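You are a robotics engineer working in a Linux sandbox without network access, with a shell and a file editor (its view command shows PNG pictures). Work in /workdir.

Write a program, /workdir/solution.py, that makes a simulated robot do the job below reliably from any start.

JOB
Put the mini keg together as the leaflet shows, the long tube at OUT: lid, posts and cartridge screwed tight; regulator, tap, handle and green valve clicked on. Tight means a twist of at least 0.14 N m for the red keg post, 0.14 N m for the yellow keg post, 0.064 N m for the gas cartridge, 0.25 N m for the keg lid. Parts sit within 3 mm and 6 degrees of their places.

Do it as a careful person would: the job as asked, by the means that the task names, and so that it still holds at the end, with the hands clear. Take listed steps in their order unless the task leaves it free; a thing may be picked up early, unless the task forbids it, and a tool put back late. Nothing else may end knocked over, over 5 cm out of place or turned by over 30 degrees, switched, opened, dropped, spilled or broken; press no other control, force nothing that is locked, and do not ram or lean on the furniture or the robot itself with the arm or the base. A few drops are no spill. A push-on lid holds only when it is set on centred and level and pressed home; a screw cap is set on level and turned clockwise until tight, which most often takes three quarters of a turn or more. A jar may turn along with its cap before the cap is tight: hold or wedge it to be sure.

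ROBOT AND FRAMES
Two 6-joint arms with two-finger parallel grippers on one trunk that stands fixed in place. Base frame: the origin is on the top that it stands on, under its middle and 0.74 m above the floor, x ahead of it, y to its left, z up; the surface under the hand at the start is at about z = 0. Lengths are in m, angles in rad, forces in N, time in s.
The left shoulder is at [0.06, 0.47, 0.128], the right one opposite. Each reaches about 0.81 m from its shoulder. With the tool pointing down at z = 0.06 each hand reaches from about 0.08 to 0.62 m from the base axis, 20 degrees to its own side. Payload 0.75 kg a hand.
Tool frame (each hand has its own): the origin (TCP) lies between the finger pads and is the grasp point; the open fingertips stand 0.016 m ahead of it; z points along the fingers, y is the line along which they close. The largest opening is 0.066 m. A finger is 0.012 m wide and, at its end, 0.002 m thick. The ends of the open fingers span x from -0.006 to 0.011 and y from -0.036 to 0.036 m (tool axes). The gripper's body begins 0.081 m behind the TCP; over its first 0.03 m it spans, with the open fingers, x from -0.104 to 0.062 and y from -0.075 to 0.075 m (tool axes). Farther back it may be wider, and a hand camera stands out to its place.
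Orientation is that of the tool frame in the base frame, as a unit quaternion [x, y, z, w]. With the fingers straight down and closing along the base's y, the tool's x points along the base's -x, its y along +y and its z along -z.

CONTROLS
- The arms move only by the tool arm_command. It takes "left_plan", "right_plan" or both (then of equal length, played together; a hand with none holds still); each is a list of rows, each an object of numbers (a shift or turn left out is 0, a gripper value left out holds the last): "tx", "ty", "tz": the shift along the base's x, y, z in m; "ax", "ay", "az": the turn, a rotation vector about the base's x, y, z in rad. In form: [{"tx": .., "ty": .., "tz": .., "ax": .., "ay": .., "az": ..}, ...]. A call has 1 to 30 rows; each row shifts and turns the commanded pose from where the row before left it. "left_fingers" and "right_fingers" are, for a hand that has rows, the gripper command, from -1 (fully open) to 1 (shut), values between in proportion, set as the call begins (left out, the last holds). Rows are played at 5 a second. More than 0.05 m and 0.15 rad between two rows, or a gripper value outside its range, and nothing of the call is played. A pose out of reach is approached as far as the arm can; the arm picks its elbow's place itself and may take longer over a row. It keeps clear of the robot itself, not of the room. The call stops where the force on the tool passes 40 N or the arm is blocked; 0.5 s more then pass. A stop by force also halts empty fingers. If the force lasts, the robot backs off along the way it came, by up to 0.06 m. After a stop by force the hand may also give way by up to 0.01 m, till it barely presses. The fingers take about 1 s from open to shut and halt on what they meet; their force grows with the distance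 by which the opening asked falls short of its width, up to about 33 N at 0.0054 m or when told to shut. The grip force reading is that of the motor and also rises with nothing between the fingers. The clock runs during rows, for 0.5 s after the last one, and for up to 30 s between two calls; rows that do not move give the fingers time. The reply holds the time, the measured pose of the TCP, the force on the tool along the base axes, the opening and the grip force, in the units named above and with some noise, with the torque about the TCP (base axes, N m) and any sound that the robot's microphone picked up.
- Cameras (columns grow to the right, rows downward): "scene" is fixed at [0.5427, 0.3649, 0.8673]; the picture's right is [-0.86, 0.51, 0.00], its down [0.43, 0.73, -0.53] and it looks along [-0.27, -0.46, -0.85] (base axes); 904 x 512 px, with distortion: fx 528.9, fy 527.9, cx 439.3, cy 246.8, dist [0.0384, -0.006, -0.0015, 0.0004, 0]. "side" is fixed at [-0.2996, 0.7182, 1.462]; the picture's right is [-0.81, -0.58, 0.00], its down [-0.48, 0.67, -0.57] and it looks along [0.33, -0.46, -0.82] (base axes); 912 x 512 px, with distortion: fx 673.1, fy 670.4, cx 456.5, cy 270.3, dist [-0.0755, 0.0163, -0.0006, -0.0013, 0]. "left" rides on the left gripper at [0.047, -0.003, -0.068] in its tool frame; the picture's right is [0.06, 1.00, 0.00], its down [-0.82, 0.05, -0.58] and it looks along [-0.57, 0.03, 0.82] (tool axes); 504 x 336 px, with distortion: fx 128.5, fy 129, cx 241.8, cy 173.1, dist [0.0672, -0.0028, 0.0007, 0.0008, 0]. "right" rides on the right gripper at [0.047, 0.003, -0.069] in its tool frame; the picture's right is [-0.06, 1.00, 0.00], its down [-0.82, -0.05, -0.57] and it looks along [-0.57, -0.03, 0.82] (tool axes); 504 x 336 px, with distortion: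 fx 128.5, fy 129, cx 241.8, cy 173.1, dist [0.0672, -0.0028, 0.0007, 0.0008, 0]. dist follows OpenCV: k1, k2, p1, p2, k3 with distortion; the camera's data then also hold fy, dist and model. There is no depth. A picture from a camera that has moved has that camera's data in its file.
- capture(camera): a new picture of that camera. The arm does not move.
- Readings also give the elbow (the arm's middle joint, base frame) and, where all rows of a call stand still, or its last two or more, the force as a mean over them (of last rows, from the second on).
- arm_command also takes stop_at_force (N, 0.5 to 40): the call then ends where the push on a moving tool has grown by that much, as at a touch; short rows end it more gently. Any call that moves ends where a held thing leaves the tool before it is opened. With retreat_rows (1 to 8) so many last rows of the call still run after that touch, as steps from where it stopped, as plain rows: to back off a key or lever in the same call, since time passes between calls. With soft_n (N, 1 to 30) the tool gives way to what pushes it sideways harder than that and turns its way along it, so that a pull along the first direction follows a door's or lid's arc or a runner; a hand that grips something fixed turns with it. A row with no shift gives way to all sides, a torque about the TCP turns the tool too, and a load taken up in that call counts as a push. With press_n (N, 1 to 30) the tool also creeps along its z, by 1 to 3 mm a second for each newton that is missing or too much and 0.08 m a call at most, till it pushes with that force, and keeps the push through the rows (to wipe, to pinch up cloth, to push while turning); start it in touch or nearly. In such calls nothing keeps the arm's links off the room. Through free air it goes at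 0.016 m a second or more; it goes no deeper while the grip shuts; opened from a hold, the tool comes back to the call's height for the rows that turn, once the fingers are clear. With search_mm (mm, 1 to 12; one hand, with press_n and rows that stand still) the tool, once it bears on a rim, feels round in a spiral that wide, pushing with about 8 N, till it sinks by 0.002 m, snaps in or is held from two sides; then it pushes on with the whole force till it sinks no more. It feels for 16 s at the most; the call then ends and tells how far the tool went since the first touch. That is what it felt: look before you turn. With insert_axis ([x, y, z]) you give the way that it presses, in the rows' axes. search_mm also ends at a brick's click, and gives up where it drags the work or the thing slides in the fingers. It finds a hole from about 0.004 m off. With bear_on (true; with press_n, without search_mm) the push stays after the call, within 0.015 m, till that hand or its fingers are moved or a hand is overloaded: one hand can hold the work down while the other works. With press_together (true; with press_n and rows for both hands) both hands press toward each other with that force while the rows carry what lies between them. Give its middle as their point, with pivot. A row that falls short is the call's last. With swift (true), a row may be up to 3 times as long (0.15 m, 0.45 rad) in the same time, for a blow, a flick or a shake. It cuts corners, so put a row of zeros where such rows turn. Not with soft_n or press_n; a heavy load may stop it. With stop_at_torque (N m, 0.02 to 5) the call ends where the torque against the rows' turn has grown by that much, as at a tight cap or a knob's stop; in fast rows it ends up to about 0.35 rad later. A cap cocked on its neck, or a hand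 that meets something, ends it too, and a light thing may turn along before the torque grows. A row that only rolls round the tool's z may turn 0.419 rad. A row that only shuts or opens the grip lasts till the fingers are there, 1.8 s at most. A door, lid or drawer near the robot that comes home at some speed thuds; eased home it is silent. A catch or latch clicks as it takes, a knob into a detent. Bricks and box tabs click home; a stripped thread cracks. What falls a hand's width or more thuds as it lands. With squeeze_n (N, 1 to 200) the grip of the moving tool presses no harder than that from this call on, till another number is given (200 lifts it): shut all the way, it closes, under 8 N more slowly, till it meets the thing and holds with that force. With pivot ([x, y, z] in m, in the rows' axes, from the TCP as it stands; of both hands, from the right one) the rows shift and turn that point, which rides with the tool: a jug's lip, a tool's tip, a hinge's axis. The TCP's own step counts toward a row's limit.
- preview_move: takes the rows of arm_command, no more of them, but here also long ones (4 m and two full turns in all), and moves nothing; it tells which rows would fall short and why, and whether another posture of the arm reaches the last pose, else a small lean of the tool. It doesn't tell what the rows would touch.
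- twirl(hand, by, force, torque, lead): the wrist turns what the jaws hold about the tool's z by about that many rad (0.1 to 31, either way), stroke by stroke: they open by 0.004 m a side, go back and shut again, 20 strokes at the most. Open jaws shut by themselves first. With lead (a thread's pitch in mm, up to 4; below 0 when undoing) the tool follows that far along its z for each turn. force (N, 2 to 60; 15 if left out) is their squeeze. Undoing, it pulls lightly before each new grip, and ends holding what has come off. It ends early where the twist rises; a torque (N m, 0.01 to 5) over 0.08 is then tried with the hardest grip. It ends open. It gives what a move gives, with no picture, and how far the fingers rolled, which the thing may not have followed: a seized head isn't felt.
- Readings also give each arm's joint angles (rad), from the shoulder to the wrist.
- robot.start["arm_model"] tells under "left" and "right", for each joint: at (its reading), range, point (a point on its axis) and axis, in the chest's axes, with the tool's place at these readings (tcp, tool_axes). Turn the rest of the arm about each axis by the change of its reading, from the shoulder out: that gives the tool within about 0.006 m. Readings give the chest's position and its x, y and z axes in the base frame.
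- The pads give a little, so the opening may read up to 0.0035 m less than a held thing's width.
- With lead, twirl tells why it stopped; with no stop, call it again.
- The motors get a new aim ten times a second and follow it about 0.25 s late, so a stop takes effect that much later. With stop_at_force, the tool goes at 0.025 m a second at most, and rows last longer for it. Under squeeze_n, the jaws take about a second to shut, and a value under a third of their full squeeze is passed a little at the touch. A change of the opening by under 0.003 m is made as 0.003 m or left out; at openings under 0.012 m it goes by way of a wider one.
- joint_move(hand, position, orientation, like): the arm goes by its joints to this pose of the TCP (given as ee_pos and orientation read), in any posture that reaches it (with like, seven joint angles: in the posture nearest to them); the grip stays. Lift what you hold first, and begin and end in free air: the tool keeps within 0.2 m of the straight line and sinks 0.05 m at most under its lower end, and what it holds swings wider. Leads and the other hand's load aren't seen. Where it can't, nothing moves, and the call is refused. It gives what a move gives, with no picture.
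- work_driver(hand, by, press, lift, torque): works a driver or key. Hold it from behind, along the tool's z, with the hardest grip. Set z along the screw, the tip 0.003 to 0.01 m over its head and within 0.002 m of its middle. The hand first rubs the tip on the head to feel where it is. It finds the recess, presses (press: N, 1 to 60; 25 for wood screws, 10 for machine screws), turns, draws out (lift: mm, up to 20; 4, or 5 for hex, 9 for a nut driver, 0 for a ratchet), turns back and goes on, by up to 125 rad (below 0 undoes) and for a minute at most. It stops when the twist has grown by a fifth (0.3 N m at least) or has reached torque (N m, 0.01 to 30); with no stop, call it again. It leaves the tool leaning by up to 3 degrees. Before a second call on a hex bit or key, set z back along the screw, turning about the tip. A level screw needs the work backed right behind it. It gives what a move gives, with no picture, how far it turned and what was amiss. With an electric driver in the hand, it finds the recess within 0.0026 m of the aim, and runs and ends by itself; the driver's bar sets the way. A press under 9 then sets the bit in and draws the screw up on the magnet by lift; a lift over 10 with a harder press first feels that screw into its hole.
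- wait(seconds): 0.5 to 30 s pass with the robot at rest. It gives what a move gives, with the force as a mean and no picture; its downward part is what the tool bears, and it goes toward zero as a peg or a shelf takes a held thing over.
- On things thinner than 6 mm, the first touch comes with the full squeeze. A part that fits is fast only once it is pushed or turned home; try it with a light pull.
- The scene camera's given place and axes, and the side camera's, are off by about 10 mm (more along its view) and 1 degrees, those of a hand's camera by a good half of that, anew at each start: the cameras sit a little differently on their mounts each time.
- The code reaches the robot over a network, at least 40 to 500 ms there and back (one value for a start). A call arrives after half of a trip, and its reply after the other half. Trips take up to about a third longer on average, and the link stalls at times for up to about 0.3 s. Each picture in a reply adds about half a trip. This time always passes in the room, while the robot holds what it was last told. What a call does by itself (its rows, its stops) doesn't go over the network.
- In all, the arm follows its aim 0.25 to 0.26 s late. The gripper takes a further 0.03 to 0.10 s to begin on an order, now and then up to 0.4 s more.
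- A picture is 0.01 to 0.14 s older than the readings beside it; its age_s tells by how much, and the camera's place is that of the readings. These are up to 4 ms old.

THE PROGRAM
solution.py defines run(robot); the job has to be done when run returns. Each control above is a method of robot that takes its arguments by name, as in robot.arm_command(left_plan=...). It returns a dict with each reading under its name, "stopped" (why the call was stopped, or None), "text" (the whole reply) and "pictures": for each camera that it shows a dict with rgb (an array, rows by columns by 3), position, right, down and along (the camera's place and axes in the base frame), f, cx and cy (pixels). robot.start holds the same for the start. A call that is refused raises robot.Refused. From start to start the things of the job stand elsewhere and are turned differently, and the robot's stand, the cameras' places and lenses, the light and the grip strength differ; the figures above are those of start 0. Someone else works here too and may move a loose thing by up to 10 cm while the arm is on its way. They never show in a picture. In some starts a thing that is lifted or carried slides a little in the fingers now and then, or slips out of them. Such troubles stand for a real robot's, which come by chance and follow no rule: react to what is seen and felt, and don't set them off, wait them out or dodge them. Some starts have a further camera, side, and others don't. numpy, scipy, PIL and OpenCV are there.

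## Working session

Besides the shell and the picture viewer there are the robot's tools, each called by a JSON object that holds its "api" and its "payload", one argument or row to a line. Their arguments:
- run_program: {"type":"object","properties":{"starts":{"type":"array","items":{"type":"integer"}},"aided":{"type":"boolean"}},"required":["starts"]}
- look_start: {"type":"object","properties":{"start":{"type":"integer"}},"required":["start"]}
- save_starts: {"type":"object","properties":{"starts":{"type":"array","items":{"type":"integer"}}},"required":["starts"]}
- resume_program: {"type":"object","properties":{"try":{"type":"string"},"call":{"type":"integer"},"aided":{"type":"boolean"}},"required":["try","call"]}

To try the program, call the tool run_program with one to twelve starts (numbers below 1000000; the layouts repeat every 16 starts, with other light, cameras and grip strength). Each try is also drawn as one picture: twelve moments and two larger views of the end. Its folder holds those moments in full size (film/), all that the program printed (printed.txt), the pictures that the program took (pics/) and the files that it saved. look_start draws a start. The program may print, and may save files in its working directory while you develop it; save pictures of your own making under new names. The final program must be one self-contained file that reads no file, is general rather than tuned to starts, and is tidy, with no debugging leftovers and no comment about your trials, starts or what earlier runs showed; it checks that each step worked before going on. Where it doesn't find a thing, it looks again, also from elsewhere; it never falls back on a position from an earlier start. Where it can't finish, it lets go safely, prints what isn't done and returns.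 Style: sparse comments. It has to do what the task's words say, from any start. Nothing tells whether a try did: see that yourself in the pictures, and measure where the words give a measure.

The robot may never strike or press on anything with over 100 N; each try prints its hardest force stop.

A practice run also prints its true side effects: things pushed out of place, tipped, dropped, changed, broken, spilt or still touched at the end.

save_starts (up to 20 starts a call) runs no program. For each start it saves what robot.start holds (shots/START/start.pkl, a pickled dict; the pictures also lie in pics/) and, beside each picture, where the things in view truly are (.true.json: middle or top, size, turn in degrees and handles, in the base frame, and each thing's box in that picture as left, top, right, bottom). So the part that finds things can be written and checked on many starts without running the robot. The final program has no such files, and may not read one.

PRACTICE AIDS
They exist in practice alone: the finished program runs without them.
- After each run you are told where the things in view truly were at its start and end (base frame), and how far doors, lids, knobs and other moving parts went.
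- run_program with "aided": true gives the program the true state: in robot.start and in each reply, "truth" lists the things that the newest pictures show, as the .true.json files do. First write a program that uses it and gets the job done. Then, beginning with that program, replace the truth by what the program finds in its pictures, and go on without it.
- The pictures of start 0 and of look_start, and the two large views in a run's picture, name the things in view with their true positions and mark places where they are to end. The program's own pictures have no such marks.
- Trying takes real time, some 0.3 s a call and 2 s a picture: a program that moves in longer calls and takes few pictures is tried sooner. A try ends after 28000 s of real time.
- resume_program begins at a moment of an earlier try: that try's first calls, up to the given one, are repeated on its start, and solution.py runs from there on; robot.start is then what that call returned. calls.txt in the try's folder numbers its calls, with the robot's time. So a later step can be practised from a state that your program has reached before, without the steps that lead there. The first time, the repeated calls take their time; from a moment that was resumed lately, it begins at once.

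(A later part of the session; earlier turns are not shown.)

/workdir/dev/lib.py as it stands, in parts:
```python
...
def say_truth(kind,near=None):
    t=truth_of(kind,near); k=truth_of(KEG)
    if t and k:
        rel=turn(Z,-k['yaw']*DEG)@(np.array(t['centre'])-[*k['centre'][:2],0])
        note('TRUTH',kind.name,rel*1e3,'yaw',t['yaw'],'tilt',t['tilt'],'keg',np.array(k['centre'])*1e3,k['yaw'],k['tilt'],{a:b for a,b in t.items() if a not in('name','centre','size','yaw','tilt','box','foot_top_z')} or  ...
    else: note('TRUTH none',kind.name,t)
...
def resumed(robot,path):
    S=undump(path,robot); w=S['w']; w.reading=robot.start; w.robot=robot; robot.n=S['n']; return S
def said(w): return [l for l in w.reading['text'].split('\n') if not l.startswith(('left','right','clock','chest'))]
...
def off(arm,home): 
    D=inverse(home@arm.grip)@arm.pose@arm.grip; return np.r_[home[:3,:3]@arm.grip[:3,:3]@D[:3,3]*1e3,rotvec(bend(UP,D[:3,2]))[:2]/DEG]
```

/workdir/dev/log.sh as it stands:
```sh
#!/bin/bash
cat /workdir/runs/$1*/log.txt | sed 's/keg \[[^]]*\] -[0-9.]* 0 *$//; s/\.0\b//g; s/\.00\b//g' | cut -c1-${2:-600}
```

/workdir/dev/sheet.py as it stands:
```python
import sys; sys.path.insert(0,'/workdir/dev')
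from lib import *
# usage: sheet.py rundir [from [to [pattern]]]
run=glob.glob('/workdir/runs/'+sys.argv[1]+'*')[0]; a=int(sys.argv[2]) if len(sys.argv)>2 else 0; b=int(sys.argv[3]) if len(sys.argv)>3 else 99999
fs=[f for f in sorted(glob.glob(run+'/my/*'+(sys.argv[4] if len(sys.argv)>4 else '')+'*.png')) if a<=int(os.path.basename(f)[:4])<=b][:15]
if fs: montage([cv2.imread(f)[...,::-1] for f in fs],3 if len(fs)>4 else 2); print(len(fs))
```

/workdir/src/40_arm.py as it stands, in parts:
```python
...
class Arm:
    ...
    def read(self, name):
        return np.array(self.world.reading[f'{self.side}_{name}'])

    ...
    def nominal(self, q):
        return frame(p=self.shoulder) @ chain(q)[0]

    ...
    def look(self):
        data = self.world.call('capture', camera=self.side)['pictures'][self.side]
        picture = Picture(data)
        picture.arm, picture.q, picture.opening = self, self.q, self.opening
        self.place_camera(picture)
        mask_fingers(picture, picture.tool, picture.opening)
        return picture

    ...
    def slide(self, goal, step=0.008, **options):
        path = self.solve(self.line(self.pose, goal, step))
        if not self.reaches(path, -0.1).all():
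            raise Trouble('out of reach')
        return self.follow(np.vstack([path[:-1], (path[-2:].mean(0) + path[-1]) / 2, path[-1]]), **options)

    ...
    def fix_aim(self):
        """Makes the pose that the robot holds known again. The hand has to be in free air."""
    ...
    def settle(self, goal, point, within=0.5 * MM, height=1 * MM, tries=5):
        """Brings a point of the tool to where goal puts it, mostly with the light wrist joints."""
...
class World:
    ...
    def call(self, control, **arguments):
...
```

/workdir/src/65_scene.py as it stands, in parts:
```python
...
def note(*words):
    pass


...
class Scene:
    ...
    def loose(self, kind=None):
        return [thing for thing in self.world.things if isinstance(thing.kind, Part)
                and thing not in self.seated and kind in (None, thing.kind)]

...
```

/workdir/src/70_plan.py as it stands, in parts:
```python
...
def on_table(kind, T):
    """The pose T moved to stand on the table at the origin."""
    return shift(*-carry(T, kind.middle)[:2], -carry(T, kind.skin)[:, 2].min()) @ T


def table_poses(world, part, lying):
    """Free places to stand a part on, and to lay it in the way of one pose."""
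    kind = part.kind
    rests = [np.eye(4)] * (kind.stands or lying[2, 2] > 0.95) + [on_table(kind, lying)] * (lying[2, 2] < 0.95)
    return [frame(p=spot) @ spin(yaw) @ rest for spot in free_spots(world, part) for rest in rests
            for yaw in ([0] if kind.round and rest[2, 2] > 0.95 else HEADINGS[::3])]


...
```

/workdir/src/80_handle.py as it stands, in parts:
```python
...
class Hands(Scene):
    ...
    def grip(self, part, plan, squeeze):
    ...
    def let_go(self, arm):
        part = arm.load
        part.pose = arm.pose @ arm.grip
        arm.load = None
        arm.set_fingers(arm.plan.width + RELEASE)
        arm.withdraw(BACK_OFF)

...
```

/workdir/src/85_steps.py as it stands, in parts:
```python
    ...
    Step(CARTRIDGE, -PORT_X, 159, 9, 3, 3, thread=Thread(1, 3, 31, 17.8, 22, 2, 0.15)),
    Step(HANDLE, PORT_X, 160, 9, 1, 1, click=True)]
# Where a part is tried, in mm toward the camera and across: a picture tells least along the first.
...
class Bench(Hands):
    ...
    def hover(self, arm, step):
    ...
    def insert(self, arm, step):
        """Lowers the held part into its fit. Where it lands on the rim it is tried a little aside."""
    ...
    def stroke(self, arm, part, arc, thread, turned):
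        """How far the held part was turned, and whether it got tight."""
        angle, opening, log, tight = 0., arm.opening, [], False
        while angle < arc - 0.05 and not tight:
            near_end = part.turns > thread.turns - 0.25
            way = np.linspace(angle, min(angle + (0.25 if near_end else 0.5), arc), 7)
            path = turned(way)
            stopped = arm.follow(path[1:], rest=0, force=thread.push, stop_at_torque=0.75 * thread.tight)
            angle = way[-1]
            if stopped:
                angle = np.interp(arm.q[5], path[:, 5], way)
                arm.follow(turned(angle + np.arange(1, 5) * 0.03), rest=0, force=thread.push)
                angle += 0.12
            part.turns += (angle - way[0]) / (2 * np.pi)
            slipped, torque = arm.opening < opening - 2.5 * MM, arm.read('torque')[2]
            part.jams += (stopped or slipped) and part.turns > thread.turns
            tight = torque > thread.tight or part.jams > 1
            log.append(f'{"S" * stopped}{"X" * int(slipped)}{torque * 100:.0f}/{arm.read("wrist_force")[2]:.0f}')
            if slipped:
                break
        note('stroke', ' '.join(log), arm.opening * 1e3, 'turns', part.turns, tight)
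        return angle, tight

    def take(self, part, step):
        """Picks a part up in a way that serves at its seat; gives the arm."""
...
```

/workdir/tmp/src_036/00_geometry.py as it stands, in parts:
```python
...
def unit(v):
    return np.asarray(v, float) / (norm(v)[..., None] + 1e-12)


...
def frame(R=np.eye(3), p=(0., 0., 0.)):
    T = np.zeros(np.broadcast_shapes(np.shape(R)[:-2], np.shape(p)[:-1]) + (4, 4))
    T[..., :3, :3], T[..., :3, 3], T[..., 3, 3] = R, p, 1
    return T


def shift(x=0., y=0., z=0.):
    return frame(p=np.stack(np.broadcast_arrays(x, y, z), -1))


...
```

```bash
cd /workdir; bash dev/log.sh 038 200; python -c "
import cv2;i=cv2.imread('runs/038_start16/film.png');print(i.shape);h=i.shape[0];cv2.imwrite('tmp/a.png',i[int(h*.55):])"
```

```text
1128 keg 0.47 464 [6.9 10.2 0.8 -7.5 -3.2 154.2]
1128 ==== handle right cost 1.61 lean 60 depth 8 at [0 0 40] yaw 195
1132 fit 0.72 [0.7 -0.2 -0 -5.5 8.9 -1.7]
1134 fit 0.73 [0.1 0 -0.2 -7.6 12.5 -1]
1136 fit 0.73 [-0.1 -0.1 -0.2 -1.6 2.6 0.7]
1140 close [0.2 -0.5 0.3 -2.7 0.7 -1.3]
1141 shut 22.20 23.60 33.30
1143 load 0.57 [-0.1 -0.2 -0.1 2.3 -1.1 -4] slid 0.60 [0 -0.2 -0.4 4.3 -8.9 -6.2] 22.20
1145 load 0.57 [-0.1 -0.1 0.1 3.1 -9.8 -4.7] slid 0.59 [0.1 -0.1 -0.6 6 -30.9 -5.2] 22.20
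1145 keg 0.41 286 [-0.1 1.6 0.3 0.2 -3.4 1]
1147 load 0.54 [-0.2 -0.1 0.1 4.1 -9.2 -6.3] slid 0.56 [0.1 -0.1 -0.6 6.9 -31.2 -5.8] 22.20
1147 keg 0.43 319 [-0.4 -0.1 0.8 -3.5 -3.9 -1.1]
1153 try 0 0 settled [0.2 -1.4 -0.1] at [-0.7 1.2 0.5] mouth 9 [1.1 -0.2 4.6]
1154 HEARD snap
1154 press 10 [1.5 1.1 12.5]
1155 press 15 [3.7 4 13.2]
1160 keg 0.35 471 [-0.8 0.7 0.7 -4.9 -1.5 1.8]
1160 sits handle 0.59 0.42 118 [-0.2 -0 -0.9 14.7 -4.4 -0]
1160 TRUTH handle [57 -0.4 183] yaw -53 tilt 0 
1160 SAVED 13 t 1639.30
(1000, 1280, 3)
```

View /workdir/tmp/a.png

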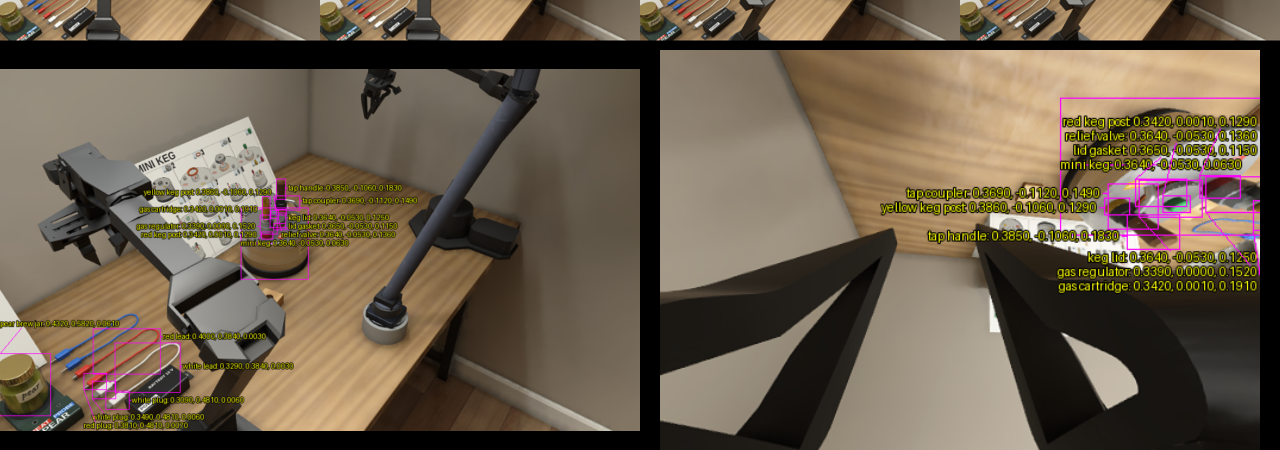

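```bash
cd /workdir; sed -i 's/Step(HANDLE, PORT_X, 160, 9, 1, 1, click=True)/Step(HANDLE, PORT_X, 158.5, 10.5, 1.5, 1.5, click=True)/' src/85_steps.py; cat > solution.py <<'E'
import sys; sys.path.insert(0,'/workdir/dev')
from wrap import whole as run
E
```

```text
(no output)
```

{"api": "run_program", "payload": {
  "starts": [49,50,51,52,53,55],
  "aided": true
}}

```text
start 49: the program ran to its end; ended at 606 s after 290 calls; force stops 0; side effects: none; picture: runs/039_start49/film.png
truly, at the start (base frame, m): mini keg middle [0.416, -0.153, 0.063], turned -97.0 degrees; short dip tube middle [0.435, 0.191, 0.018], turned 60.0 degrees; long dip tube middle [0.455, 0.121, 0.057], turned -88.0 degrees; poppet valve middle [0.391, 0.016, 0.013], turned 36.0 degrees; poppet valve middle [0.236, -0.015, 0.013], turned -91.0 degrees; lid gasket middle [0.25, -0.453, 0.003], turned 3.0 degrees; keg lid middle [0.427, -0.377, 0.007], turned -68.0 degrees; relief valve middle [0.236, -0.357, 0.009], turned 27.0 degrees; red keg post middle [0.332, 0.032, 0.013], turned -79.0 degrees; yellow keg post middle [0.264, -0.262, 0.013], turned 52.0 degrees; gas regulator middle [0.144, -0.169, 0.014], turned 154.0 degrees; tap coupler middle [0.487, -0.52, 0.01], turned 20.0 degrees; tap handle middle [0.268, -0.125, 0.011], turned -136.0 degrees; gas cartridge middle [0.325, 0.113, 0.036], turned -60.0 degrees; pear brew jar middle [0.482, 0.482, 0.061], turned -90.0 degrees; white plug middle [0.359, 0.381, 0.006], turned -180.0 degrees
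truly, at the end (base frame, m): mini keg middle [0.415, -0.152, 0.063], turned -97.0 degrees; short dip tube middle [0.435, 0.191, 0.018], turned 60.0 degrees; long dip tube middle [0.455, 0.121, 0.057], turned -88.0 degrees; poppet valve middle [0.391, 0.016, 0.013], turned 36.0 degrees; poppet valve middle [0.236, -0.015, 0.013], turned -91.0 degrees; lid gasket middle [0.416, -0.154, 0.115], turned -36.0 degrees; keg lid middle [0.415, -0.152, 0.125], turned -47.0 degrees; relief valve middle [0.236, -0.357, 0.009], turned 27.0 degrees; red keg post middle [0.332, 0.032, 0.013], turned -79.0 degrees; yellow keg post middle [0.264, -0.262, 0.013], turned 52.0 degrees; gas regulator middle [0.144, -0.169, 0.014], turned 154.0 degrees; tap coupler middle [0.487, -0.52, 0.01], turned 20.0 degrees; tap handle middle [0.268, -0.125, 0.011], turned -136.0 degrees; gas cartridge middle [0.325, 0.113, 0.036], turned -60.0 degrees; valve block middle [0.478, -0.3, 0.008], turned -90.0 degrees; keg leaflet middle [0.633, -0.155, 0.133], turned -91.0 degrees
  [stop] 284 arm_command stopped in row 4 (right hand): the torque grew by the amount asked; the commanded pose is now the measured one
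EXC TypeError("can't multiply sequence by non-int of type 'numpy.bool'")

start 50: the program ran to its end; ended at 702 s after 367 calls; force stops 0; side effects: none; picture: runs/039_start50/film.png
truly, at the start (base frame, m): mini keg middle [0.327, -0.052, 0.063], turned -87.0 degrees; short dip tube middle [0.402, 0.2, 0.022], turned -95.0 degrees; long dip tube middle [0.405, 0.236, 0.057], turned -95.0 degrees; poppet valve middle [0.484, 0.227, 0.013], turned -59.0 degrees; poppet valve middle [0.417, 0.299, 0.013], turned -62.0 degrees; lid gasket middle [0.131, -0.066, 0.003], turned 152.0 degrees; keg lid middle [0.212, -0.377, 0.007], turned 72.0 degrees; relief valve middle [0.165, -0.061, 0.01], turned 6.0 degrees; red keg post middle [0.314, 0.124, 0.013], turned -9.0 degrees; yellow keg post middle [0.218, -0.297, 0.013], turned -42.0 degrees; gas regulator middle [0.286, 0.196, 0.014], turned 42.0 degrees; tap coupler middle [0.448, -0.326, 0.01], turned 19.0 degrees; tap handle middle [0.181, -0.199, 0.011], turned -108.0 degrees; gas cartridge middle [0.11, 0.173, 0.009], turned 35.0 degrees; pear brew jar middle [0.432, 0.582, 0.061], turned -90.0 degrees; red plug middle [0.381, 0.481, 0.007], turned -180.0 degrees
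truly, at the end (base frame, m): mini keg middle [0.327, -0.052, 0.063], turned -87.0 degrees; short dip tube middle [0.324, 0.006, 0.108], turned -171.0 degrees; long dip tube middle [0.404, 0.234, 0.057], turned -95.0 degrees; poppet valve middle [0.484, 0.227, 0.013], turned -59.0 degrees; poppet valve middle [0.417, 0.299, 0.013], turned -62.0 degrees; lid gasket middle [0.326, -0.052, 0.115], turned 156.0 degrees; keg lid middle [0.327, -0.052, 0.125], turned -149.0 degrees; relief valve middle [0.326, -0.052, 0.137], turned -72.0 degrees; red keg post middle [0.314, 0.124, 0.013], turned -9.0 degrees; yellow keg post middle [0.218, -0.297, 0.013], turned -42.0 degrees; gas regulator middle [0.286, 0.196, 0.014], turned 42.0 degrees; tap coupler middle [0.448, -0.326, 0.01], turned 19.0 degrees; tap handle middle [0.181, -0.199, 0.011], turned -108.0 degrees; gas cartridge middle [0.11, 0.173, 0.009], turned 35.0 degrees; cartridge block middle [0.218, 0.15, 0.015], turned -90.0 degrees; tube block middle [0.4, 0.18, 0.011], turned -95.0 degrees
  [stop] 284 arm_command stopped in row 6 (right hand): the torque grew by the amount asked; the commanded pose is now the measured one
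EXC TypeError("can't multiply sequence by non-int of type 'numpy.bool'")

start 51: the program ran to its end; ended at 699 s after 287 calls; force stops 0; side effects: none; picture: runs/039_start51/film.png
truly, at the start (base frame, m): mini keg middle [0.317, -0.113, 0.063], turned -94.0 degrees; short dip tube middle [0.28, 0.11, 0.018], turned 163.0 degrees; long dip tube middle [0.432, 0.136, 0.057], turned -103.0 degrees; poppet valve middle [0.466, -0.128, 0.013], turned -83.0 degrees; poppet valve middle [0.186, -0.099, 0.013], turned 108.0 degrees; lid gasket middle [0.206, -0.301, 0.003], turned 92.0 degrees; keg lid middle [0.16, -0.206, 0.007], turned 101.0 degrees; relief valve middle [0.457, -0.027, 0.009], turned 93.0 degrees; red keg post middle [0.226, 0.022, 0.013], turned -103.0 degrees; yellow keg post middle [0.226, -0.238, 0.017], turned -84.0 degrees; gas regulator middle [0.308, 0.17, 0.014], turned 111.0 degrees; tap coupler middle [0.384, -0.427, 0.01], turned 64.0 degrees; tap handle middle [0.307, -0.278, 0.011], turned -15.0 degrees; gas cartridge middle [0.13, 0.068, 0.009], turned -84.0 degrees; pear brew jar middle [0.432, 0.532, 0.061], turned -90.0 degrees; red plug middle [0.381, 0.431, 0.007], turned -180.0 degrees
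truly, at the end (base frame, m): mini keg middle [0.318, -0.114, 0.063], turned -94.0 degrees; short dip tube middle [0.28, 0.11, 0.018], turned 163.0 degrees; long dip tube middle [0.432, 0.136, 0.057], turned -103.0 degrees; poppet valve middle [0.466, -0.128, 0.013], turned -83.0 degrees; poppet valve middle [0.186, -0.099, 0.013], turned 108.0 degrees; lid gasket middle [0.318, -0.114, 0.115], turned 164.0 degrees; keg lid middle [0.318, -0.114, 0.125], turned -36.0 degrees; relief valve middle [0.457, -0.027, 0.009], turned 93.0 degrees; red keg post middle [0.226, 0.022, 0.013], turned -103.0 degrees; yellow keg post middle [0.226, -0.238, 0.017], turned -84.0 degrees; gas regulator middle [0.308, 0.17, 0.014], turned 111.0 degrees; tap coupler middle [0.384, -0.427, 0.01], turned 64.0 degrees; tap handle middle [0.307, -0.278, 0.011], turned -15.0 degrees; gas cartridge middle [0.13, 0.068, 0.009], turned -84.0 degrees; valve block middle [0.428, -0.25, 0.008], turned -90.0 degrees; keg leaflet middle [0.587, -0.11, 0.133], turned -90.0 degrees
  [stop] 281 arm_command stopped in row 6 (right hand): the torque grew by the amount asked; the commanded pose is now the measured one
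EXC TypeError("can't multiply sequence by non-int of type 'numpy.bool'")

start 52: the program ran to its end; ended at 593 s after 294 calls; force stops 0; side effects: none; picture: runs/039_start52/film.png
truly, at the start (base frame, m): mini keg middle [0.275, -0.119, 0.063], turned -89.0 degrees; short dip tube middle [0.265, 0.059, 0.018], turned 92.0 degrees; long dip tube middle [0.422, 0.062, 0.057], turned -94.0 degrees; poppet valve middle [0.348, 0.068, 0.013], turned 28.0 degrees; poppet valve middle [0.355, -0.274, 0.013], turned 34.0 degrees; lid gasket middle [0.419, -0.117, 0.003], turned -6.0 degrees; keg lid middle [0.276, -0.36, 0.007], turned 94.0 degrees; relief valve middle [0.471, -0.145, 0.009], turned -13.0 degrees; red keg post middle [0.287, 0.012, 0.017], turned -77.0 degrees; yellow keg post middle [0.129, -0.141, 0.013], turned -153.0 degrees; gas regulator middle [0.537, 0.115, 0.014], turned -112.0 degrees; tap coupler middle [0.173, -0.357, 0.01], turned -161.0 degrees; tap handle middle [0.296, -0.453, 0.011], turned 177.0 degrees; gas cartridge middle [0.128, -0.037, 0.009], turned 179.0 degrees; pear brew jar middle [0.432, 0.532, 0.061], turned -90.0 degrees; red plug middle [0.381, 0.431, 0.007], turned -180.0 degrees
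truly, at the end (base frame, m): mini keg middle [0.275, -0.119, 0.063], turned -89.0 degrees; short dip tube middle [0.265, 0.059, 0.018], turned 92.0 degrees; long dip tube middle [0.422, 0.062, 0.057], turned -94.0 degrees; poppet valve middle [0.348, 0.068, 0.013], turned 28.0 degrees; poppet valve middle [0.355, -0.274, 0.013], turned 34.0 degrees; lid gasket middle [0.275, -0.12, 0.115], turned 23.0 degrees; keg lid middle [0.275, -0.119, 0.125], turned -88.0 degrees; relief valve middle [0.471, -0.145, 0.009], turned -13.0 degrees; red keg post middle [0.287, 0.012, 0.017], turned -77.0 degrees; yellow keg post middle [0.129, -0.141, 0.013], turned -153.0 degrees; gas regulator middle [0.537, 0.115, 0.014], turned -112.0 degrees; tap coupler middle [0.173, -0.357, 0.01], turned -161.0 degrees; tap handle middle [0.296, -0.453, 0.011], turned 177.0 degrees; gas cartridge middle [0.128, -0.037, 0.009], turned 179.0 degrees; valve block middle [0.428, -0.25, 0.008], turned -90.0 degrees; tube block middle [0.417, 0.008, 0.011], turned -94.0 degrees
  [stop] 288 arm_command stopped in row 5 (right hand): the torque grew by the amount asked; the commanded pose is now the measured one
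EXC TypeError("can't multiply sequence by non-int of type 'numpy.bool'")

start 53: the program ran to its end; ended at 741 s after 404 calls; force stops 0; side effects: keg relief is still touched; picture: runs/039_start53/film.png
truly, at the start (base frame, m): mini keg middle [0.29, -0.089, 0.063], turned -89.0 degrees; short dip tube middle [0.46, 0.174, 0.018], turned 94.0 degrees; long dip tube middle [0.398, 0.198, 0.057], turned -93.0 degrees; poppet valve middle [0.149, 0.125, 0.013], turned 27.0 degrees; poppet valve middle [0.471, 0.05, 0.013], turned -68.0 degrees; lid gasket middle [0.108, -0.062, 0.003], turned 71.0 degrees; keg lid middle [0.359, -0.278, 0.007], turned -23.0 degrees; relief valve middle [0.33, -0.394, 0.009], turned 99.0 degrees; red keg post middle [0.308, 0.065, 0.013], turned -126.0 degrees; yellow keg post middle [0.139, -0.176, 0.013], turned -102.0 degrees; gas regulator middle [0.228, 0.071, 0.014], turned -121.0 degrees; tap coupler middle [0.182, -0.318, 0.01], turned -8.0 degrees; tap handle middle [0.443, -0.097, 0.011], turned -3.0 degrees; gas cartridge middle [0.153, 0.051, 0.036], turned -123.0 degrees; pear brew jar middle [0.432, 0.582, 0.061], turned -90.0 degrees; red plug middle [0.381, 0.481, 0.007], turned -180.0 degrees
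truly, at the end (base frame, m): mini keg middle [0.29, -0.089, 0.063], turned -89.0 degrees; short dip tube middle [0.46, 0.174, 0.018], turned 94.0 degrees; long dip tube middle [0.398, 0.198, 0.057], turned -93.0 degrees; poppet valve middle [0.149, 0.125, 0.013], turned 27.0 degrees; poppet valve middle [0.471, 0.05, 0.013], turned -68.0 degrees; lid gasket middle [0.29, -0.09, 0.115], turned -166.0 degrees; keg lid middle [0.29, -0.089, 0.125], turned -15.0 degrees; relief valve middle [0.286, -0.088, 0.174], turned 9.0 degrees; red keg post middle [0.308, 0.065, 0.013], turned -126.0 degrees; yellow keg post middle [0.139, -0.176, 0.013], turned -102.0 degrees; gas regulator middle [0.228, 0.071, 0.014], turned -121.0 degrees; tap coupler middle [0.182, -0.318, 0.01], turned -8.0 degrees; tap handle middle [0.443, -0.097, 0.011], turned -3.0 degrees; gas cartridge middle [0.153, 0.051, 0.036], turned -123.0 degrees; valve block middle [0.428, -0.2, 0.008], turned -90.0 degrees; cartridge block middle [0.153, 0.051, 0.015], turned -123.0 degrees
  [stop] 284 arm_command stopped in row 6 (right hand): the torque grew by the amount asked; the commanded pose is now the measured one
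EXC TypeError("can't multiply sequence by non-int of type 'numpy.bool'")

start 55: the program ran to its end; ended at 600 s after 300 calls; force stops 0; side effects: none; picture: runs/039_start55/film.png
truly, at the start (base frame, m): mini keg middle [0.274, -0.083, 0.063], turned -166.0 degrees; short dip tube middle [0.278, 0.226, 0.018], turned -1.0 degrees; long dip tube middle [0.408, 0.211, 0.057], turned -87.0 degrees; poppet valve middle [0.43, 0.239, 0.013], turned -162.0 degrees; poppet valve middle [0.428, -0.24, 0.013], turned 77.0 degrees; lid gasket middle [0.109, -0.243, 0.003], turned 162.0 degrees; keg lid middle [0.228, -0.303, 0.007], turned -94.0 degrees; relief valve middle [0.457, -0.106, 0.009], turned -90.0 degrees; red keg post middle [0.298, 0.09, 0.013], turned 16.0 degrees; yellow keg post middle [0.129, -0.066, 0.013], turned -179.0 degrees; gas regulator middle [0.143, 0.264, 0.014], turned -63.0 degrees; tap coupler middle [0.301, -0.416, 0.01], turned -17.0 degrees; tap handle middle [0.342, -0.304, 0.011], turned 130.0 degrees; gas cartridge middle [0.163, 0.066, 0.009], turned 168.0 degrees; cartridge block middle [0.218, 0.15, 0.015], turned -90.0 degrees; tube block middle [0.412, 0.157, 0.011], turned -87.0 degrees
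truly, at the end (base frame, m): mini keg middle [0.274, -0.083, 0.063], turned -165.0 degrees; short dip tube middle [0.278, 0.226, 0.018], turned -1.0 degrees; long dip tube middle [0.408, 0.211, 0.057], turned -87.0 degrees; poppet valve middle [0.43, 0.239, 0.013], turned -162.0 degrees; poppet valve middle [0.428, -0.24, 0.013], turned 77.0 degrees; lid gasket middle [0.274, -0.082, 0.115], turned -113.0 degrees; keg lid middle [0.274, -0.083, 0.125], turned 151.0 degrees; relief valve middle [0.457, -0.106, 0.009], turned -90.0 degrees; red keg post middle [0.298, 0.09, 0.013], turned 16.0 degrees; yellow keg post middle [0.129, -0.066, 0.013], turned -179.0 degrees; gas regulator middle [0.143, 0.264, 0.014], turned -63.0 degrees; tap coupler middle [0.301, -0.416, 0.01], turned -17.0 degrees; tap handle middle [0.342, -0.304, 0.011], turned 130.0 degrees; gas cartridge middle [0.163, 0.066, 0.009], turned 168.0 degrees; valve block middle [0.428, -0.2, 0.008], turned -90.0 degrees; white lead middle [0.329, 0.384, 0.003]
  [stop] 293 arm_command stopped in row 6 (right hand): the torque grew by the amount asked; the commanded pose is now the measured one
EXC TypeError("can't multiply sequence by non-int of type 'numpy.bool'")
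```

```bash
cd /workdir; sed -i 's/{"S" \* stopped}/{"S" * int(stopped)}/' src/85_steps.py; for s in 49 50 51 52 53 55; do echo == $s; bash dev/log.sh 039_start$s 330 | grep -E "====|TROUBLE|TRUTH|sits|stroke|try|SEARCH|NOTHING|relay|pat|SAVED|File|Error" ; done
```

```text
== 49
 175 SAVED 0 t 392.70
 175 ==== gasket right cost 2.28 lean 0 depth 13.50 at [23.2 -0 4.5] yaw 60
 201 pat [1.3 0.4 1.4] [3.3 2.3 9.1]
 203 sits gasket 0.72 0.67 99 [0.5 -0.4 0.5 14.3 -25.2 0.2]
 203 TRUTH gasket [0.9 1.1 115] yaw -36 tilt 0 
 203 SAVED 1 t 443.40
 203 ==== lid right cost 0.29 lean 7.50 depth 11 at [-0 0 9] yaw 135
 221 try 0 0 settled [0 0 0.9] at [-0.5 1.2 5.1] mouth 8 [2.1 2 9.1]
 225 sits lid 0.57 0.33 117 [-0.3 0.4 0.5 -0.5 -9.3 -0]
 225 TRUTH lid [0 0 129] yaw -27 tilt 0 
 225 stroke right 1.44 300 0
 245 stroke 6/8 5/9 5/9 6/8 6/15 4/8 6/9 5/7 5/9 8/8 8/8 53.20 turns 0.83 False
 265 stroke 6/14 2/13 3/10 3/10 4/10 4/11 4/11 4/8 5/8 4/5 6/5 53.20 turns 1.67 False
 285 stroke 7/1 7/3 2/2 2/9 6/9 5/7 43/0 24/1 22/6 S70/0 52.10 turns 2.14 True
 290 TRUTH lid [0 0 125] yaw -47 tilt 0 
 290 SAVED 2 t 605.50
 290 ==== green valve right cost 10.59 lean -82.50 depth 13.50 at [0 -0 16] yaw 60
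  File "/workdir/src/85_steps.py", line 201, in take
  File "/workdir/src/80_handle.py", line 129, in choose
  File "/workdir/src/70_plan.py", line 158, in way_round
  File "/workdir/src/70_plan.py", line 150, in table_poses
TypeError: can't multiply sequence by non-int of type 'numpy.bool'
== 50
 168 SAVED 0 t 365.20
 168 ==== gasket right cost 2.19 lean 0 depth 13.50 at [-23.2 0 4.5] yaw 90
 194 pat [0.3 1.1 1.9] [0.6 1.1 1.6]
 196 sits gasket 0.77 0.73 104 [-0.5 -0.3 0 24.9 11.6 0.3]
 196 TRUTH gasket [-0.1 -1 115] yaw 156 tilt 0 
 196 SAVED 1 t 414.90
 196 ==== lid right cost 0.42 lean 15 depth 11 at [0 -0 9] yaw 240
 221 try 0 0 settled [0.6 0.2 -0.8] at [0.2 0.1 4.9] mouth 8 [-0.1 -1 9.1]
 225 sits lid 0.58 0.34 131 [-0.2 0.1 0.6 5.1 -10.1 0.1]
 225 TRUTH lid [0 0 129] yaw -145 tilt 0 
 225 stroke right 1.44 300 0
 247 stroke 7/9 4/14 6/9 8/12 10/8 6/8 7/7 3/3 6/8 5/12 5/8 53.50 turns 0.83 False
 267 stroke 2/7 2/8 4/11 6/8 8/12 6/8 3/9 3/10 6/4 6/7 5/11 52.40 turns 1.67 False
 285 stroke 6/5 4/6 6/3 3/5 0/10 8/6 15/4 S71/2 51.80 turns 2.07 True
 291 TRUTH lid [0 0 125] yaw -149 tilt 0 
 291 SAVED 2 t 578.50
 291 ==== green valve right cost 3.79 lean -60 depth 13.50 at [0 -0 16] yaw 60
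 293 TROUBLE the green valve is not where it was
 303 ==== green valve right cost 1.99 lean 60 depth 13.50 at [0 0 16] yaw 60
 323 try 0 0 settled [-0 0.1 0.3] at [0.7 -0 5.8] mouth 6.50 [-1.1 0.5 8.2]
 334 sits green valve 0.71 0.61 38 [-0.1 -0.1 -1 1.9 3.6 0]
 334 TRUTH green valve [-0.1 -1 137] yaw -72 tilt 5 
 334 SAVED 3 t 650.80
 334 ==== short tube right cost 4.15 lean 52.50 depth 13.50 at [-0 0 35] yaw 15
 354 try 0 0 settled [1 -1.8 0.9] at [-0.1 2.5 33.8] mouth 34 [-1.6 0.1 8.2]
 362 try 1 0 settled [0.4 0.5 0.6] at [-1 0.8 26.5] mouth 34 [0.4 2.9 6.6]
 367 sits short tube 0.49 0.62 37 [0 0 0 2.1 0.3 -0]
 367 TRUTH short tube [-58.1 0 108] yaw -171 tilt 0 
 367 SAVED 4 t 701.80
 367 ==== long tube right cost 12.72 lean -67.50 depth 13.50 at [0 -0 105] yaw 0
  File "/workdir/src/85_steps.py", line 201, in take
  File "/workdir/src/80_handle.py", line 129, in choose
  File "/workdir/src/70_plan.py", line 158, in way_round
  File "/workdir/src/70_plan.py", line 150, in table_poses
TypeError: can't multiply sequence by non-int of type 'numpy.bool'
== 51
 166 SAVED 0 t 455.50
 166 ==== gasket right cost 2.20 lean 0 depth 13.50 at [20.1 -11.6 4.5] yaw 165
 193 pat [0.7 0.1 1.8] [1.2 1.4 12.7]
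 195 sits gasket 0.69 0.71 93 [-0.4 0.1 0.2 12.3 20.3 0.3]
 195 TRUTH gasket [0 0 115] yaw 164 tilt 0 
 195 SAVED 1 t 515.40
 195 ==== lid right cost 0.31 lean 7.50 depth 11 at [0 -0 9] yaw 315
 220 try 0 0 settled [0.5 0 -0.6] at [0.1 0.3 5.6] mouth 8 [-0.8 -2.6 14.2]
 224 sits lid 0.67 0.45 117 [-0.1 0.6 0.5 -15.4 7.7 0.1]
 224 TRUTH lid [0 0 129] yaw -37 tilt 0 
 224 stroke right 1.48 300 0
 244 stroke 5/12 5/8 4/9 7/8 6/7 7/8 0/12 4/11 5/11 2/9 7/6 53.40 turns 0.83 False
 264 stroke 4/6 7/6 7/4 6/4 4/3 4/6 5/7 7/8 3/8 2/6 5/4 53.40 turns 1.67 False
 282 stroke 6/3 5/3 7/4 5/0 5/2 7/3 22/6 S81/4 51.70 turns 2.07 True
 287 TRUTH lid [0 0 125] yaw -36 tilt 0 
 287 SAVED 2 t 698.60
 287 ==== green valve right cost inf lean -172.50 depth 13.50 at [0 -0 16] yaw 0
  File "/workdir/src/85_steps.py", line 201, in take
  File "/workdir/src/80_handle.py", line 129, in choose
  File "/workdir/src/70_plan.py", line 158, in way_round
  File "/workdir/src/70_plan.py", line 150, in table_poses
TypeError: can't multiply sequence by non-int of type 'numpy.bool'
== 52
 173 look long tube [312.1 289.4 53.1] NOTHING
 173 SAVED 0 t 394.40
 173 ==== gasket right cost 2.47 lean 0 depth 13.50 at [20.1 11.6 4.5] yaw 120
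 200 pat [0.4 0.8 1.3] [-0.8 -0.4 7.9]
 202 sits gasket 0.79 0.74 104 [-0.4 -0.3 0.3 -16.8 -10.7 0.1]
 202 TRUTH gasket [1 -0 115] yaw 23 tilt 0 
 202 SAVED 1 t 441.30
 202 ==== lid right cost 0.31 lean 7.50 depth 11 at [0 -0 9] yaw 270
 225 try 0 0 settled [0.2 -1.1 1.1] at [0.2 0.6 5.2] mouth 8 [-0.5 0.7 9]
 229 sits lid 0.58 0.34 129 [-0.3 -0.3 1.1 -2.7 -18.8 -0.4]
 229 TRUTH lid [0 0 129] yaw -83 tilt 0 
 229 stroke right 1.43 300 0
 252 stroke 2/7 1/10 6/9 3/7 5/6 4/7 7/6 3/6 4/6 4/4 4/8 52.60 turns 0.83 False
 271 stroke 7/5 3/6 4/7 5/5 5/4 5/10 6/4 4/2 2/2 0/8 8/4 52 turns 1.67 False
 289 stroke 4/3 5/4 1/0 5/1 9/2 6/2 21/7 S84/5 51.90 turns 2.06 True
 294 TRUTH lid [0 0 125] yaw -88 tilt 0 
 294 SAVED 2 t 592.70
 294 ==== green valve right cost inf lean -172.50 depth 13.50 at [0 -0 16] yaw 0
  File "/workdir/src/85_steps.py", line 201, in take
  File "/workdir/src/80_handle.py", line 129, in choose
  File "/workdir/src/70_plan.py", line 158, in way_round
  File "/workdir/src/70_plan.py", line 150, in table_poses
TypeError: can't multiply sequence by non-int of type 'numpy.bool'
== 53
 167 SAVED 0 t 382.30
 167 ==== gasket right cost 2.17 lean 0 depth 13.50 at [11.6 -20.1 4.5] yaw 210
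 198 pat [0.5 0.8 1.7] [0.5 0.3 2.5]
 200 sits gasket 0.78 0.74 102 [0.1 -0.4 0.3 -13.6 -18.6 0.2]
 200 TRUTH gasket [1 -0 115] yaw -164 tilt 0 
 200 SAVED 1 t 441.10
 200 ==== lid right cost 0.31 lean 7.50 depth 11 at [-0 0 9] yaw 105
 222 try 0 0 settled [-0.1 0.1 0.1] at [-0.6 0.3 5.4] mouth 8 [-0.8 -0.3 12.3]
 226 sits lid 0.69 0.47 123 [-0 0.2 0.7 -21.1 20.8 -0.3]
 226 TRUTH lid [0 0 129] yaw -11 tilt 0 
 226 stroke right 1.43 300 0
 249 stroke 7/4 8/5 6/9 10/5 7/8 5/11 6/3 5/3 5/5 3/4 7/3 52 turns 0.83 False
 268 stroke 6/6 4/5 4/2 2/5 5/7 10/5 5/5 7/0 7/6 3/2 5/7 51.70 turns 1.67 False
 285 stroke 1/0 5/-1 5/2 6/3 3/0 10/-0 S78/4 52 turns 2.02 True
 291 TRUTH lid [0 0 125] yaw -15 tilt 0 
 291 SAVED 2 t 592.20
 291 ==== green valve right cost 1.72 lean 52.50 depth 13.50 at [0 0 16] yaw 240
 313 try 0 0 settled [-0.1 -0.3 1] at [0.2 0.4 8.5] mouth 6.50 [-2.1 -3 10.5]
 328 try 1 0 settled [-0.2 0.1 1.2] at [0.8 -0 1.7] mouth 6.50 [-4.8 -5.1 2.3]
 343 try -1 0 settled [0.2 -0.4 0.9] at [-0.3 0.2 -1.1] mouth 6.50 [-3.4 -2.4 0.2]
 351 TROUBLE the green valve does not go in
 363 try 0 0 settled [-0.1 0.1 0.7] at [0.8 -0.5 -1] mouth 6.50 [-4.5 -3.3 -0.6]
 378 try 1 0 settled [-0.3 -0.2 -1.1] at [-0.1 -0.5 -1.5] mouth 6.50 [-0.9 -0.9 1.1]
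 393 try -1 0 settled [-0.3 -0.5 -0.9] at [1.7 0.4 0.1] mouth 6.50 [-2.3 -1.7 0.1]
 401 TROUBLE the green valve does not go in
  File "/workdir/dev/wrap.py", line 9, in complete
  File "/workdir/src/85_steps.py", line 256, in complete
  File "/workdir/src/85_steps.py", line 236, in recover
  File "/workdir/src/80_handle.py", line 100, in set_aside
  File "/workdir/src/70_plan.py", line 150, in table_poses
TypeError: can't multiply sequence by non-int of type 'numpy.bool'
== 55
 176 SAVED 0 t 385.50
 176 ==== gasket right cost 2.19 lean 0 depth 13.50 at [20.1 -11.6 4.5] yaw 255
 203 pat [1.6 0.2 1.6] [1.7 0.9 10.3]
 205 sits gasket 0.80 0.76 107 [0.1 -0.1 -0 10.5 17.9 -0.8]
 205 TRUTH gasket [0 0 115] yaw -112 tilt 0 
 205 SAVED 1 t 439.20
 205 ==== lid right cost 0.32 lean 7.50 depth 11 at [0 -0 9] yaw 60
 229 try 0 0 settled [-0.9 0.8 1] at [0.1 -0 5] mouth 8 [-0.6 -2.4 11.6]
 233 sits lid 0.62 0.39 141 [-0.2 0.1 1.3 -30.5 -4.4 -1.4]
 233 TRUTH lid [0 0 129] yaw 157 tilt 0 
 233 stroke right 1.44 300 0
 256 stroke 5/8 4/9 5/12 0/10 4/9 5/5 4/4 3/5 6/5 3/6 5/6 52.20 turns 0.83 False
 276 stroke 4/9 6/4 8/2 10/1 5/5 4/4 6/7 3/7 5/7 6/6 3/7 51.90 turns 1.67 False
 294 stroke 3/3 7/3 5/5 8/7 5/10 4/7 29/4 S70/3 51.90 turns 2.06 True
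 300 TRUTH lid [0 0 125] yaw 151 tilt 0 
 300 SAVED 2 t 599.50
 300 ==== green valve right cost 10.07 lean -82.50 depth 13.50 at [0 -0 16] yaw 300
  File "/workdir/src/85_steps.py", line 201, in take
  File "/workdir/src/80_handle.py", line 129, in choose
  File "/workdir/src/70_plan.py", line 158, in way_round
  File "/workdir/src/70_plan.py", line 150, in table_poses
TypeError: can't multiply sequence by non-int of type 'numpy.bool'
```

```bash
cd /workdir; python - <<'E'
def sub(f,a,b,n=1):
    s=open(f).read(); assert a in s,(f,a); open(f,'w').write(s.replace(a,b,n))
sub('src/70_plan.py',"    rests = [np.eye(4)] * (kind.stands or lying[2, 2] > 0.95) + [on_table(kind, lying)] * (lying[2, 2] < 0.95)\n",
"    rests = [np.eye(4)] if lying[2, 2] > 0.95 else [on_table(kind, lying), np.eye(4)][:1 + int(kind.stands)]\n")
E
bash dev/log.sh 039_start53 170 | awk '$1>=291 && $1<=345'; echo; bash dev/log.sh 039_start50 170 | awk '$1>=291 && $1<=334' | grep -v "fit 0"; python dev/sheet.py 039_start53 299 345
```

```text
 291 keg 0.55 345 [0.2 0.1 0.4 8.1 -7.2 5.4]
 291 TRUTH lid [0 0 125] yaw -15 tilt 0 
 291 SAVED 2 t 592.20
 291 ==== green valve right cost 1.72 lean 52.50 depth 13.50 at [0 0 16] yaw 240
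 293 fit 0.76 [-0.5 -0.1 -1.4 10.3 1.5 -31.6]
 295 fit 0.74 [0.5 -0.1 -0.2 31.2 5.4 15.1]
 297 fit 0.76 [0.3 -0.3 0.5 51 8.3 -14.6]
 302 close [-0.6 0.5 0.3 1 1.8 1]
 303 shut 16.70 17.40 32.70
 305 load 0.49 [0.3 -0 0 -0.1 2.2 0.1] slid 0.50 [0.3 -0 0 -0.2 47.2 0.1] 16.70
 308 load 0.57 [-0.1 -0.1 0 1 -4 -1.2] slid 0.61 [-0.4 -0.1 1.1 2.6 -56.7 -0.9] 16.30
 308 keg 0.49 333 [-2.2 -0.5 0.3 -7.1 -17.6 25.8]
 310 load 0.56 [-0.2 0 0.1 0 0.2 -0] slid 0.59 [-0.9 0 1.7 -0.2 -45.7 0.1] 16.30
 310 keg 0.48 332 [-2.5 0.8 0.6 -5.6 -16.3 6.2]
 313 try 0 0 settled [-0.1 -0.3 1] at [0.2 0.4 8.5] mouth 6.50 [-2.1 -3 10.5]
 314 press 10 [-0.4 -2 14.5]
 315 press 15 [2.1 -0.4 21.6]
 316 press 20 [-2.7 -2.8 23]
 317 press 25 [2.3 0.2 23.4]
 318 press 29 [4.8 -0.2 30.5]
 319 press 33 [4.6 1.3 31.6]
 322 load 0.18 [-0 0.1 0 -0 3.1 0.1] slid 0.32 [-0.2 0 1 0.2 138.4 -2.2] 16.30
 322 keg 0.47 338 [-2.1 0.7 0.8 -5.3 -16.4 3.5]
 328 try 1 0 settled [-0.2 0.1 1.2] at [0.8 -0 1.7] mouth 6.50 [-4.8 -5.1 2.3]
 329 press 10 [-1.4 -1.1 16.1]
 330 press 15 [2.9 2.3 18.5]
 331 press 20 [-0.3 -1.5 20.8]
 332 press 25 [4.4 2.6 27.9]
 333 press 29 [-1.4 -0.5 30]
 334 press 33 [-0.3 -2.3 36]
 337 load 0.22 [1.2 -0 0.6 0 -4.5 0] slid 0.60 [2.6 -0 2.4 -0.8 164.3 -0.8] 16.30
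 337 keg 0.51 313 [-2.1 0.5 1.4 8.8 -11.2 15.9]
 343 try -1 0 settled [0.2 -0.4 0.9] at [-0.3 0.2 -1.1] mouth 6.50 [-3.4 -2.4 0.2]
 344 press 10 [4.3 0.3 13.5]
 345 press 15 [1.9 0.4 15.4]

 291 keg 0.53 349 [-0.9 0.4 0.4 2.5 -15.4 -3.1]
 291 TRUTH lid [0 0 125] yaw -149 tilt 0 
 291 SAVED 2 t 578.50
 291 ==== green valve right cost 3.79 lean -60 depth 13.50 at [0 -0 16] yaw 60
 293 TROUBLE the green valve is not where it was
 297 keg 0.57 237 [-0.8 0.2 -0.4 -5.7 8.5 9.2]
 303 look green valve [167 -58.1 11.4] 0.76 [176.6 -44.5 11.2] -0.08 err [3, 0, 2] tilt 90
 303 ==== green valve right cost 1.99 lean 60 depth 13.50 at [0 0 16] yaw 60
 313 close [0.2 0 -0.1 -3.3 -0.3 -2.6]
 314 shut 16.20 17.40 32.80
 316 load 0.49 [-0.3 0 0.4 -0.1 -2.4 0.1] slid 0.56 [-0.9 0 1.7 -0.4 -47 0.3] 16.20
 319 load 0.56 [-0.3 0 0.5 -0.1 -3.6 0.2] slid 0.59 [-0.9 0.1 1.5 -0.9 -37.6 0.8] 16.20
 319 keg 0.47 337 [-0.8 -0.3 1.1 12.8 -4.5 -5]
 321 load 0.54 [-0.3 0 0.5 0.2 -3.7 -0.3] slid 0.60 [-0.9 0 1.6 -0.1 -48.3 0.1] 16.20
 321 keg 0.51 350 [-0.6 -1.4 1.3 13.1 -5.6 5.5]
 323 try 0 0 settled [-0 0.1 0.3] at [0.7 -0 5.8] mouth 6.50 [-1.1 0.5 8.2]
 324 press 10 [0.8 0.9 14.4]
 325 press 15 [-0.2 0 19.2]
 326 press 20 [1.8 5 23.6]
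 327 press 25 [0.7 4.6 28.2]
 328 press 29 [2.4 0.6 29.4]
 329 HEARD snap
 329 press 33 [3.1 3.8 29.2]
 334 keg 0.54 361 [0.6 -1.8 0.5 5 4.2 -17.2]
 334 sits green valve 0.71 0.61 38 [-0.1 -0.1 -1 1.9 3.6 0]
 334 TRUTH green valve [-0.1 -1 137] yaw -72 tilt 5 
 334 SAVED 3 t 650.80
 334 ==== short tube right cost 4.15 lean 52.50 depth 13.50 at [-0 0 35] yaw 15
5
```

View /workdir/tmp/a.png

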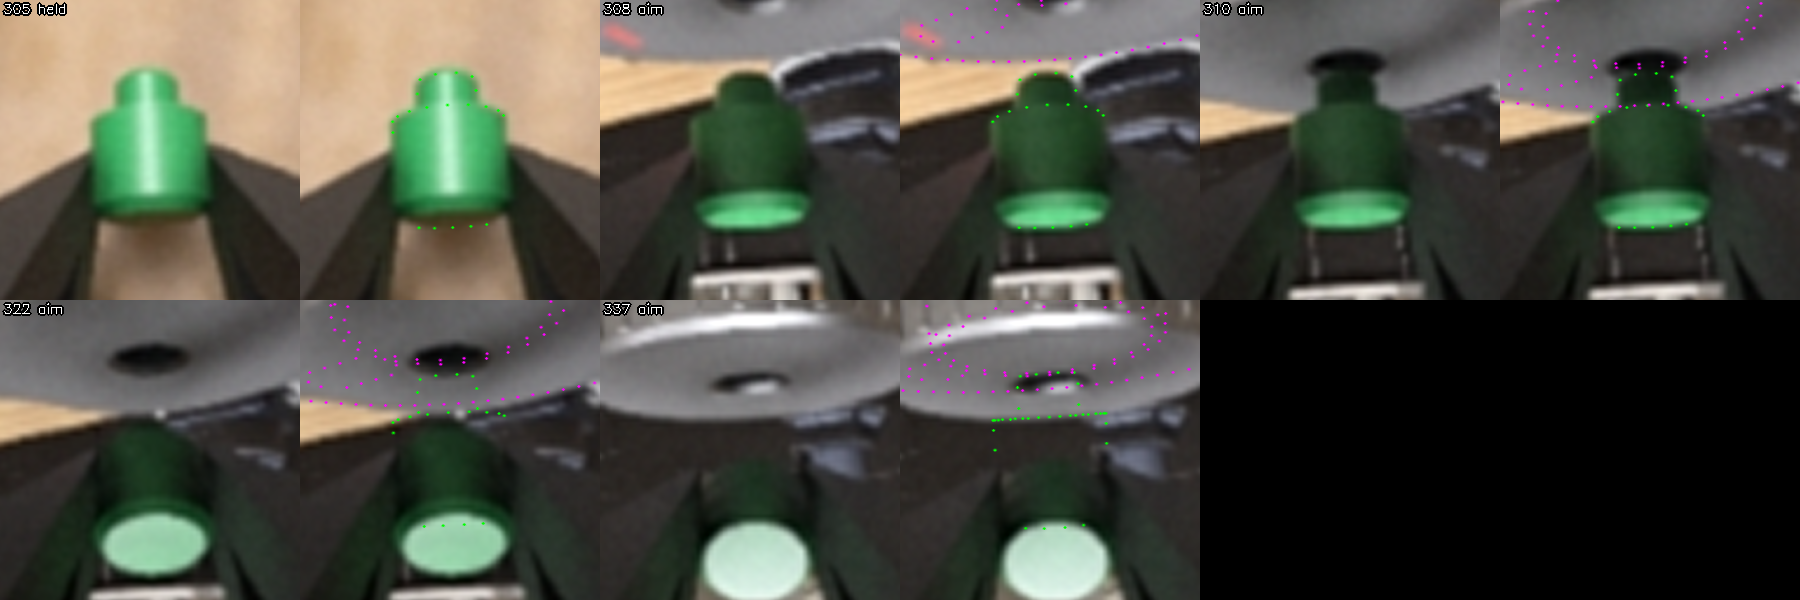

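```bash
cd /workdir; cat > solution.py <<'E'
import sys; sys.path.insert(0,'/workdir/dev')
from wrap import *
@guarded
def run(robot):
    S=resumed(robot,glob.glob('/workdir/runs/039_start53/state2.pkl')[0]); B=S['B']; w=B.world; w.snaps=0
    step=STEPS[2]; p=B.loose(VALVE)[0]; arm=B.take(p,step); B.hover(arm,step)
    for ahead,across,sm,f in ((0,1.5,3,8),(1.5,0,3,8),(-1.5,0,3,5),(0,0,3,5),(0,-1,2,20)):
        home,foot=B.aim(arm),arm.grip[:3,3]; side=unit(home[:3,1]*[1,1,0])
        H=frame(p=(np.cross(UP,side)*ahead+side*across)*MM)@home
        arm.settle(shift(z=step.mouth+.003)@H,foot,.3*MM,1.5*MM)
        arm.slide(shift(z=step.mouth)@H,step=.003,rest=2); arm.look(); say_truth(VALVE); note('before',off(arm,home),arm.read('wrist_force'))
        t0=w.reading['clock']
        r=w.call('arm_command',**{arm.side+'_plan':[{}]*3},press_n=f,search_mm=sm,insert_axis=[0,0,-1])
        note('SEARCH',ahead,across,r['clock']-t0,r['stopped'],said(w)); note('after',off(arm,home),arm.read('wrist_force')); arm.look(); say_truth(VALVE)
        w.call('wait',seconds=1); note('wait',off(arm,home),arm.read('wrist_force'))
        if w.snaps: break
        w.call('arm_command',**{arm.side+'_plan':[{'tz':.005}]*4+[{}]*2}); note('up20',off(arm,home),arm.read('wrist_force'))
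        arm.fix_aim(); B.hover(arm,step)
    arm.aim=arm.nominal(arm.q); B.let_go(arm); arm.look(); say_truth(VALVE)
E
```

```text
(no output)
```

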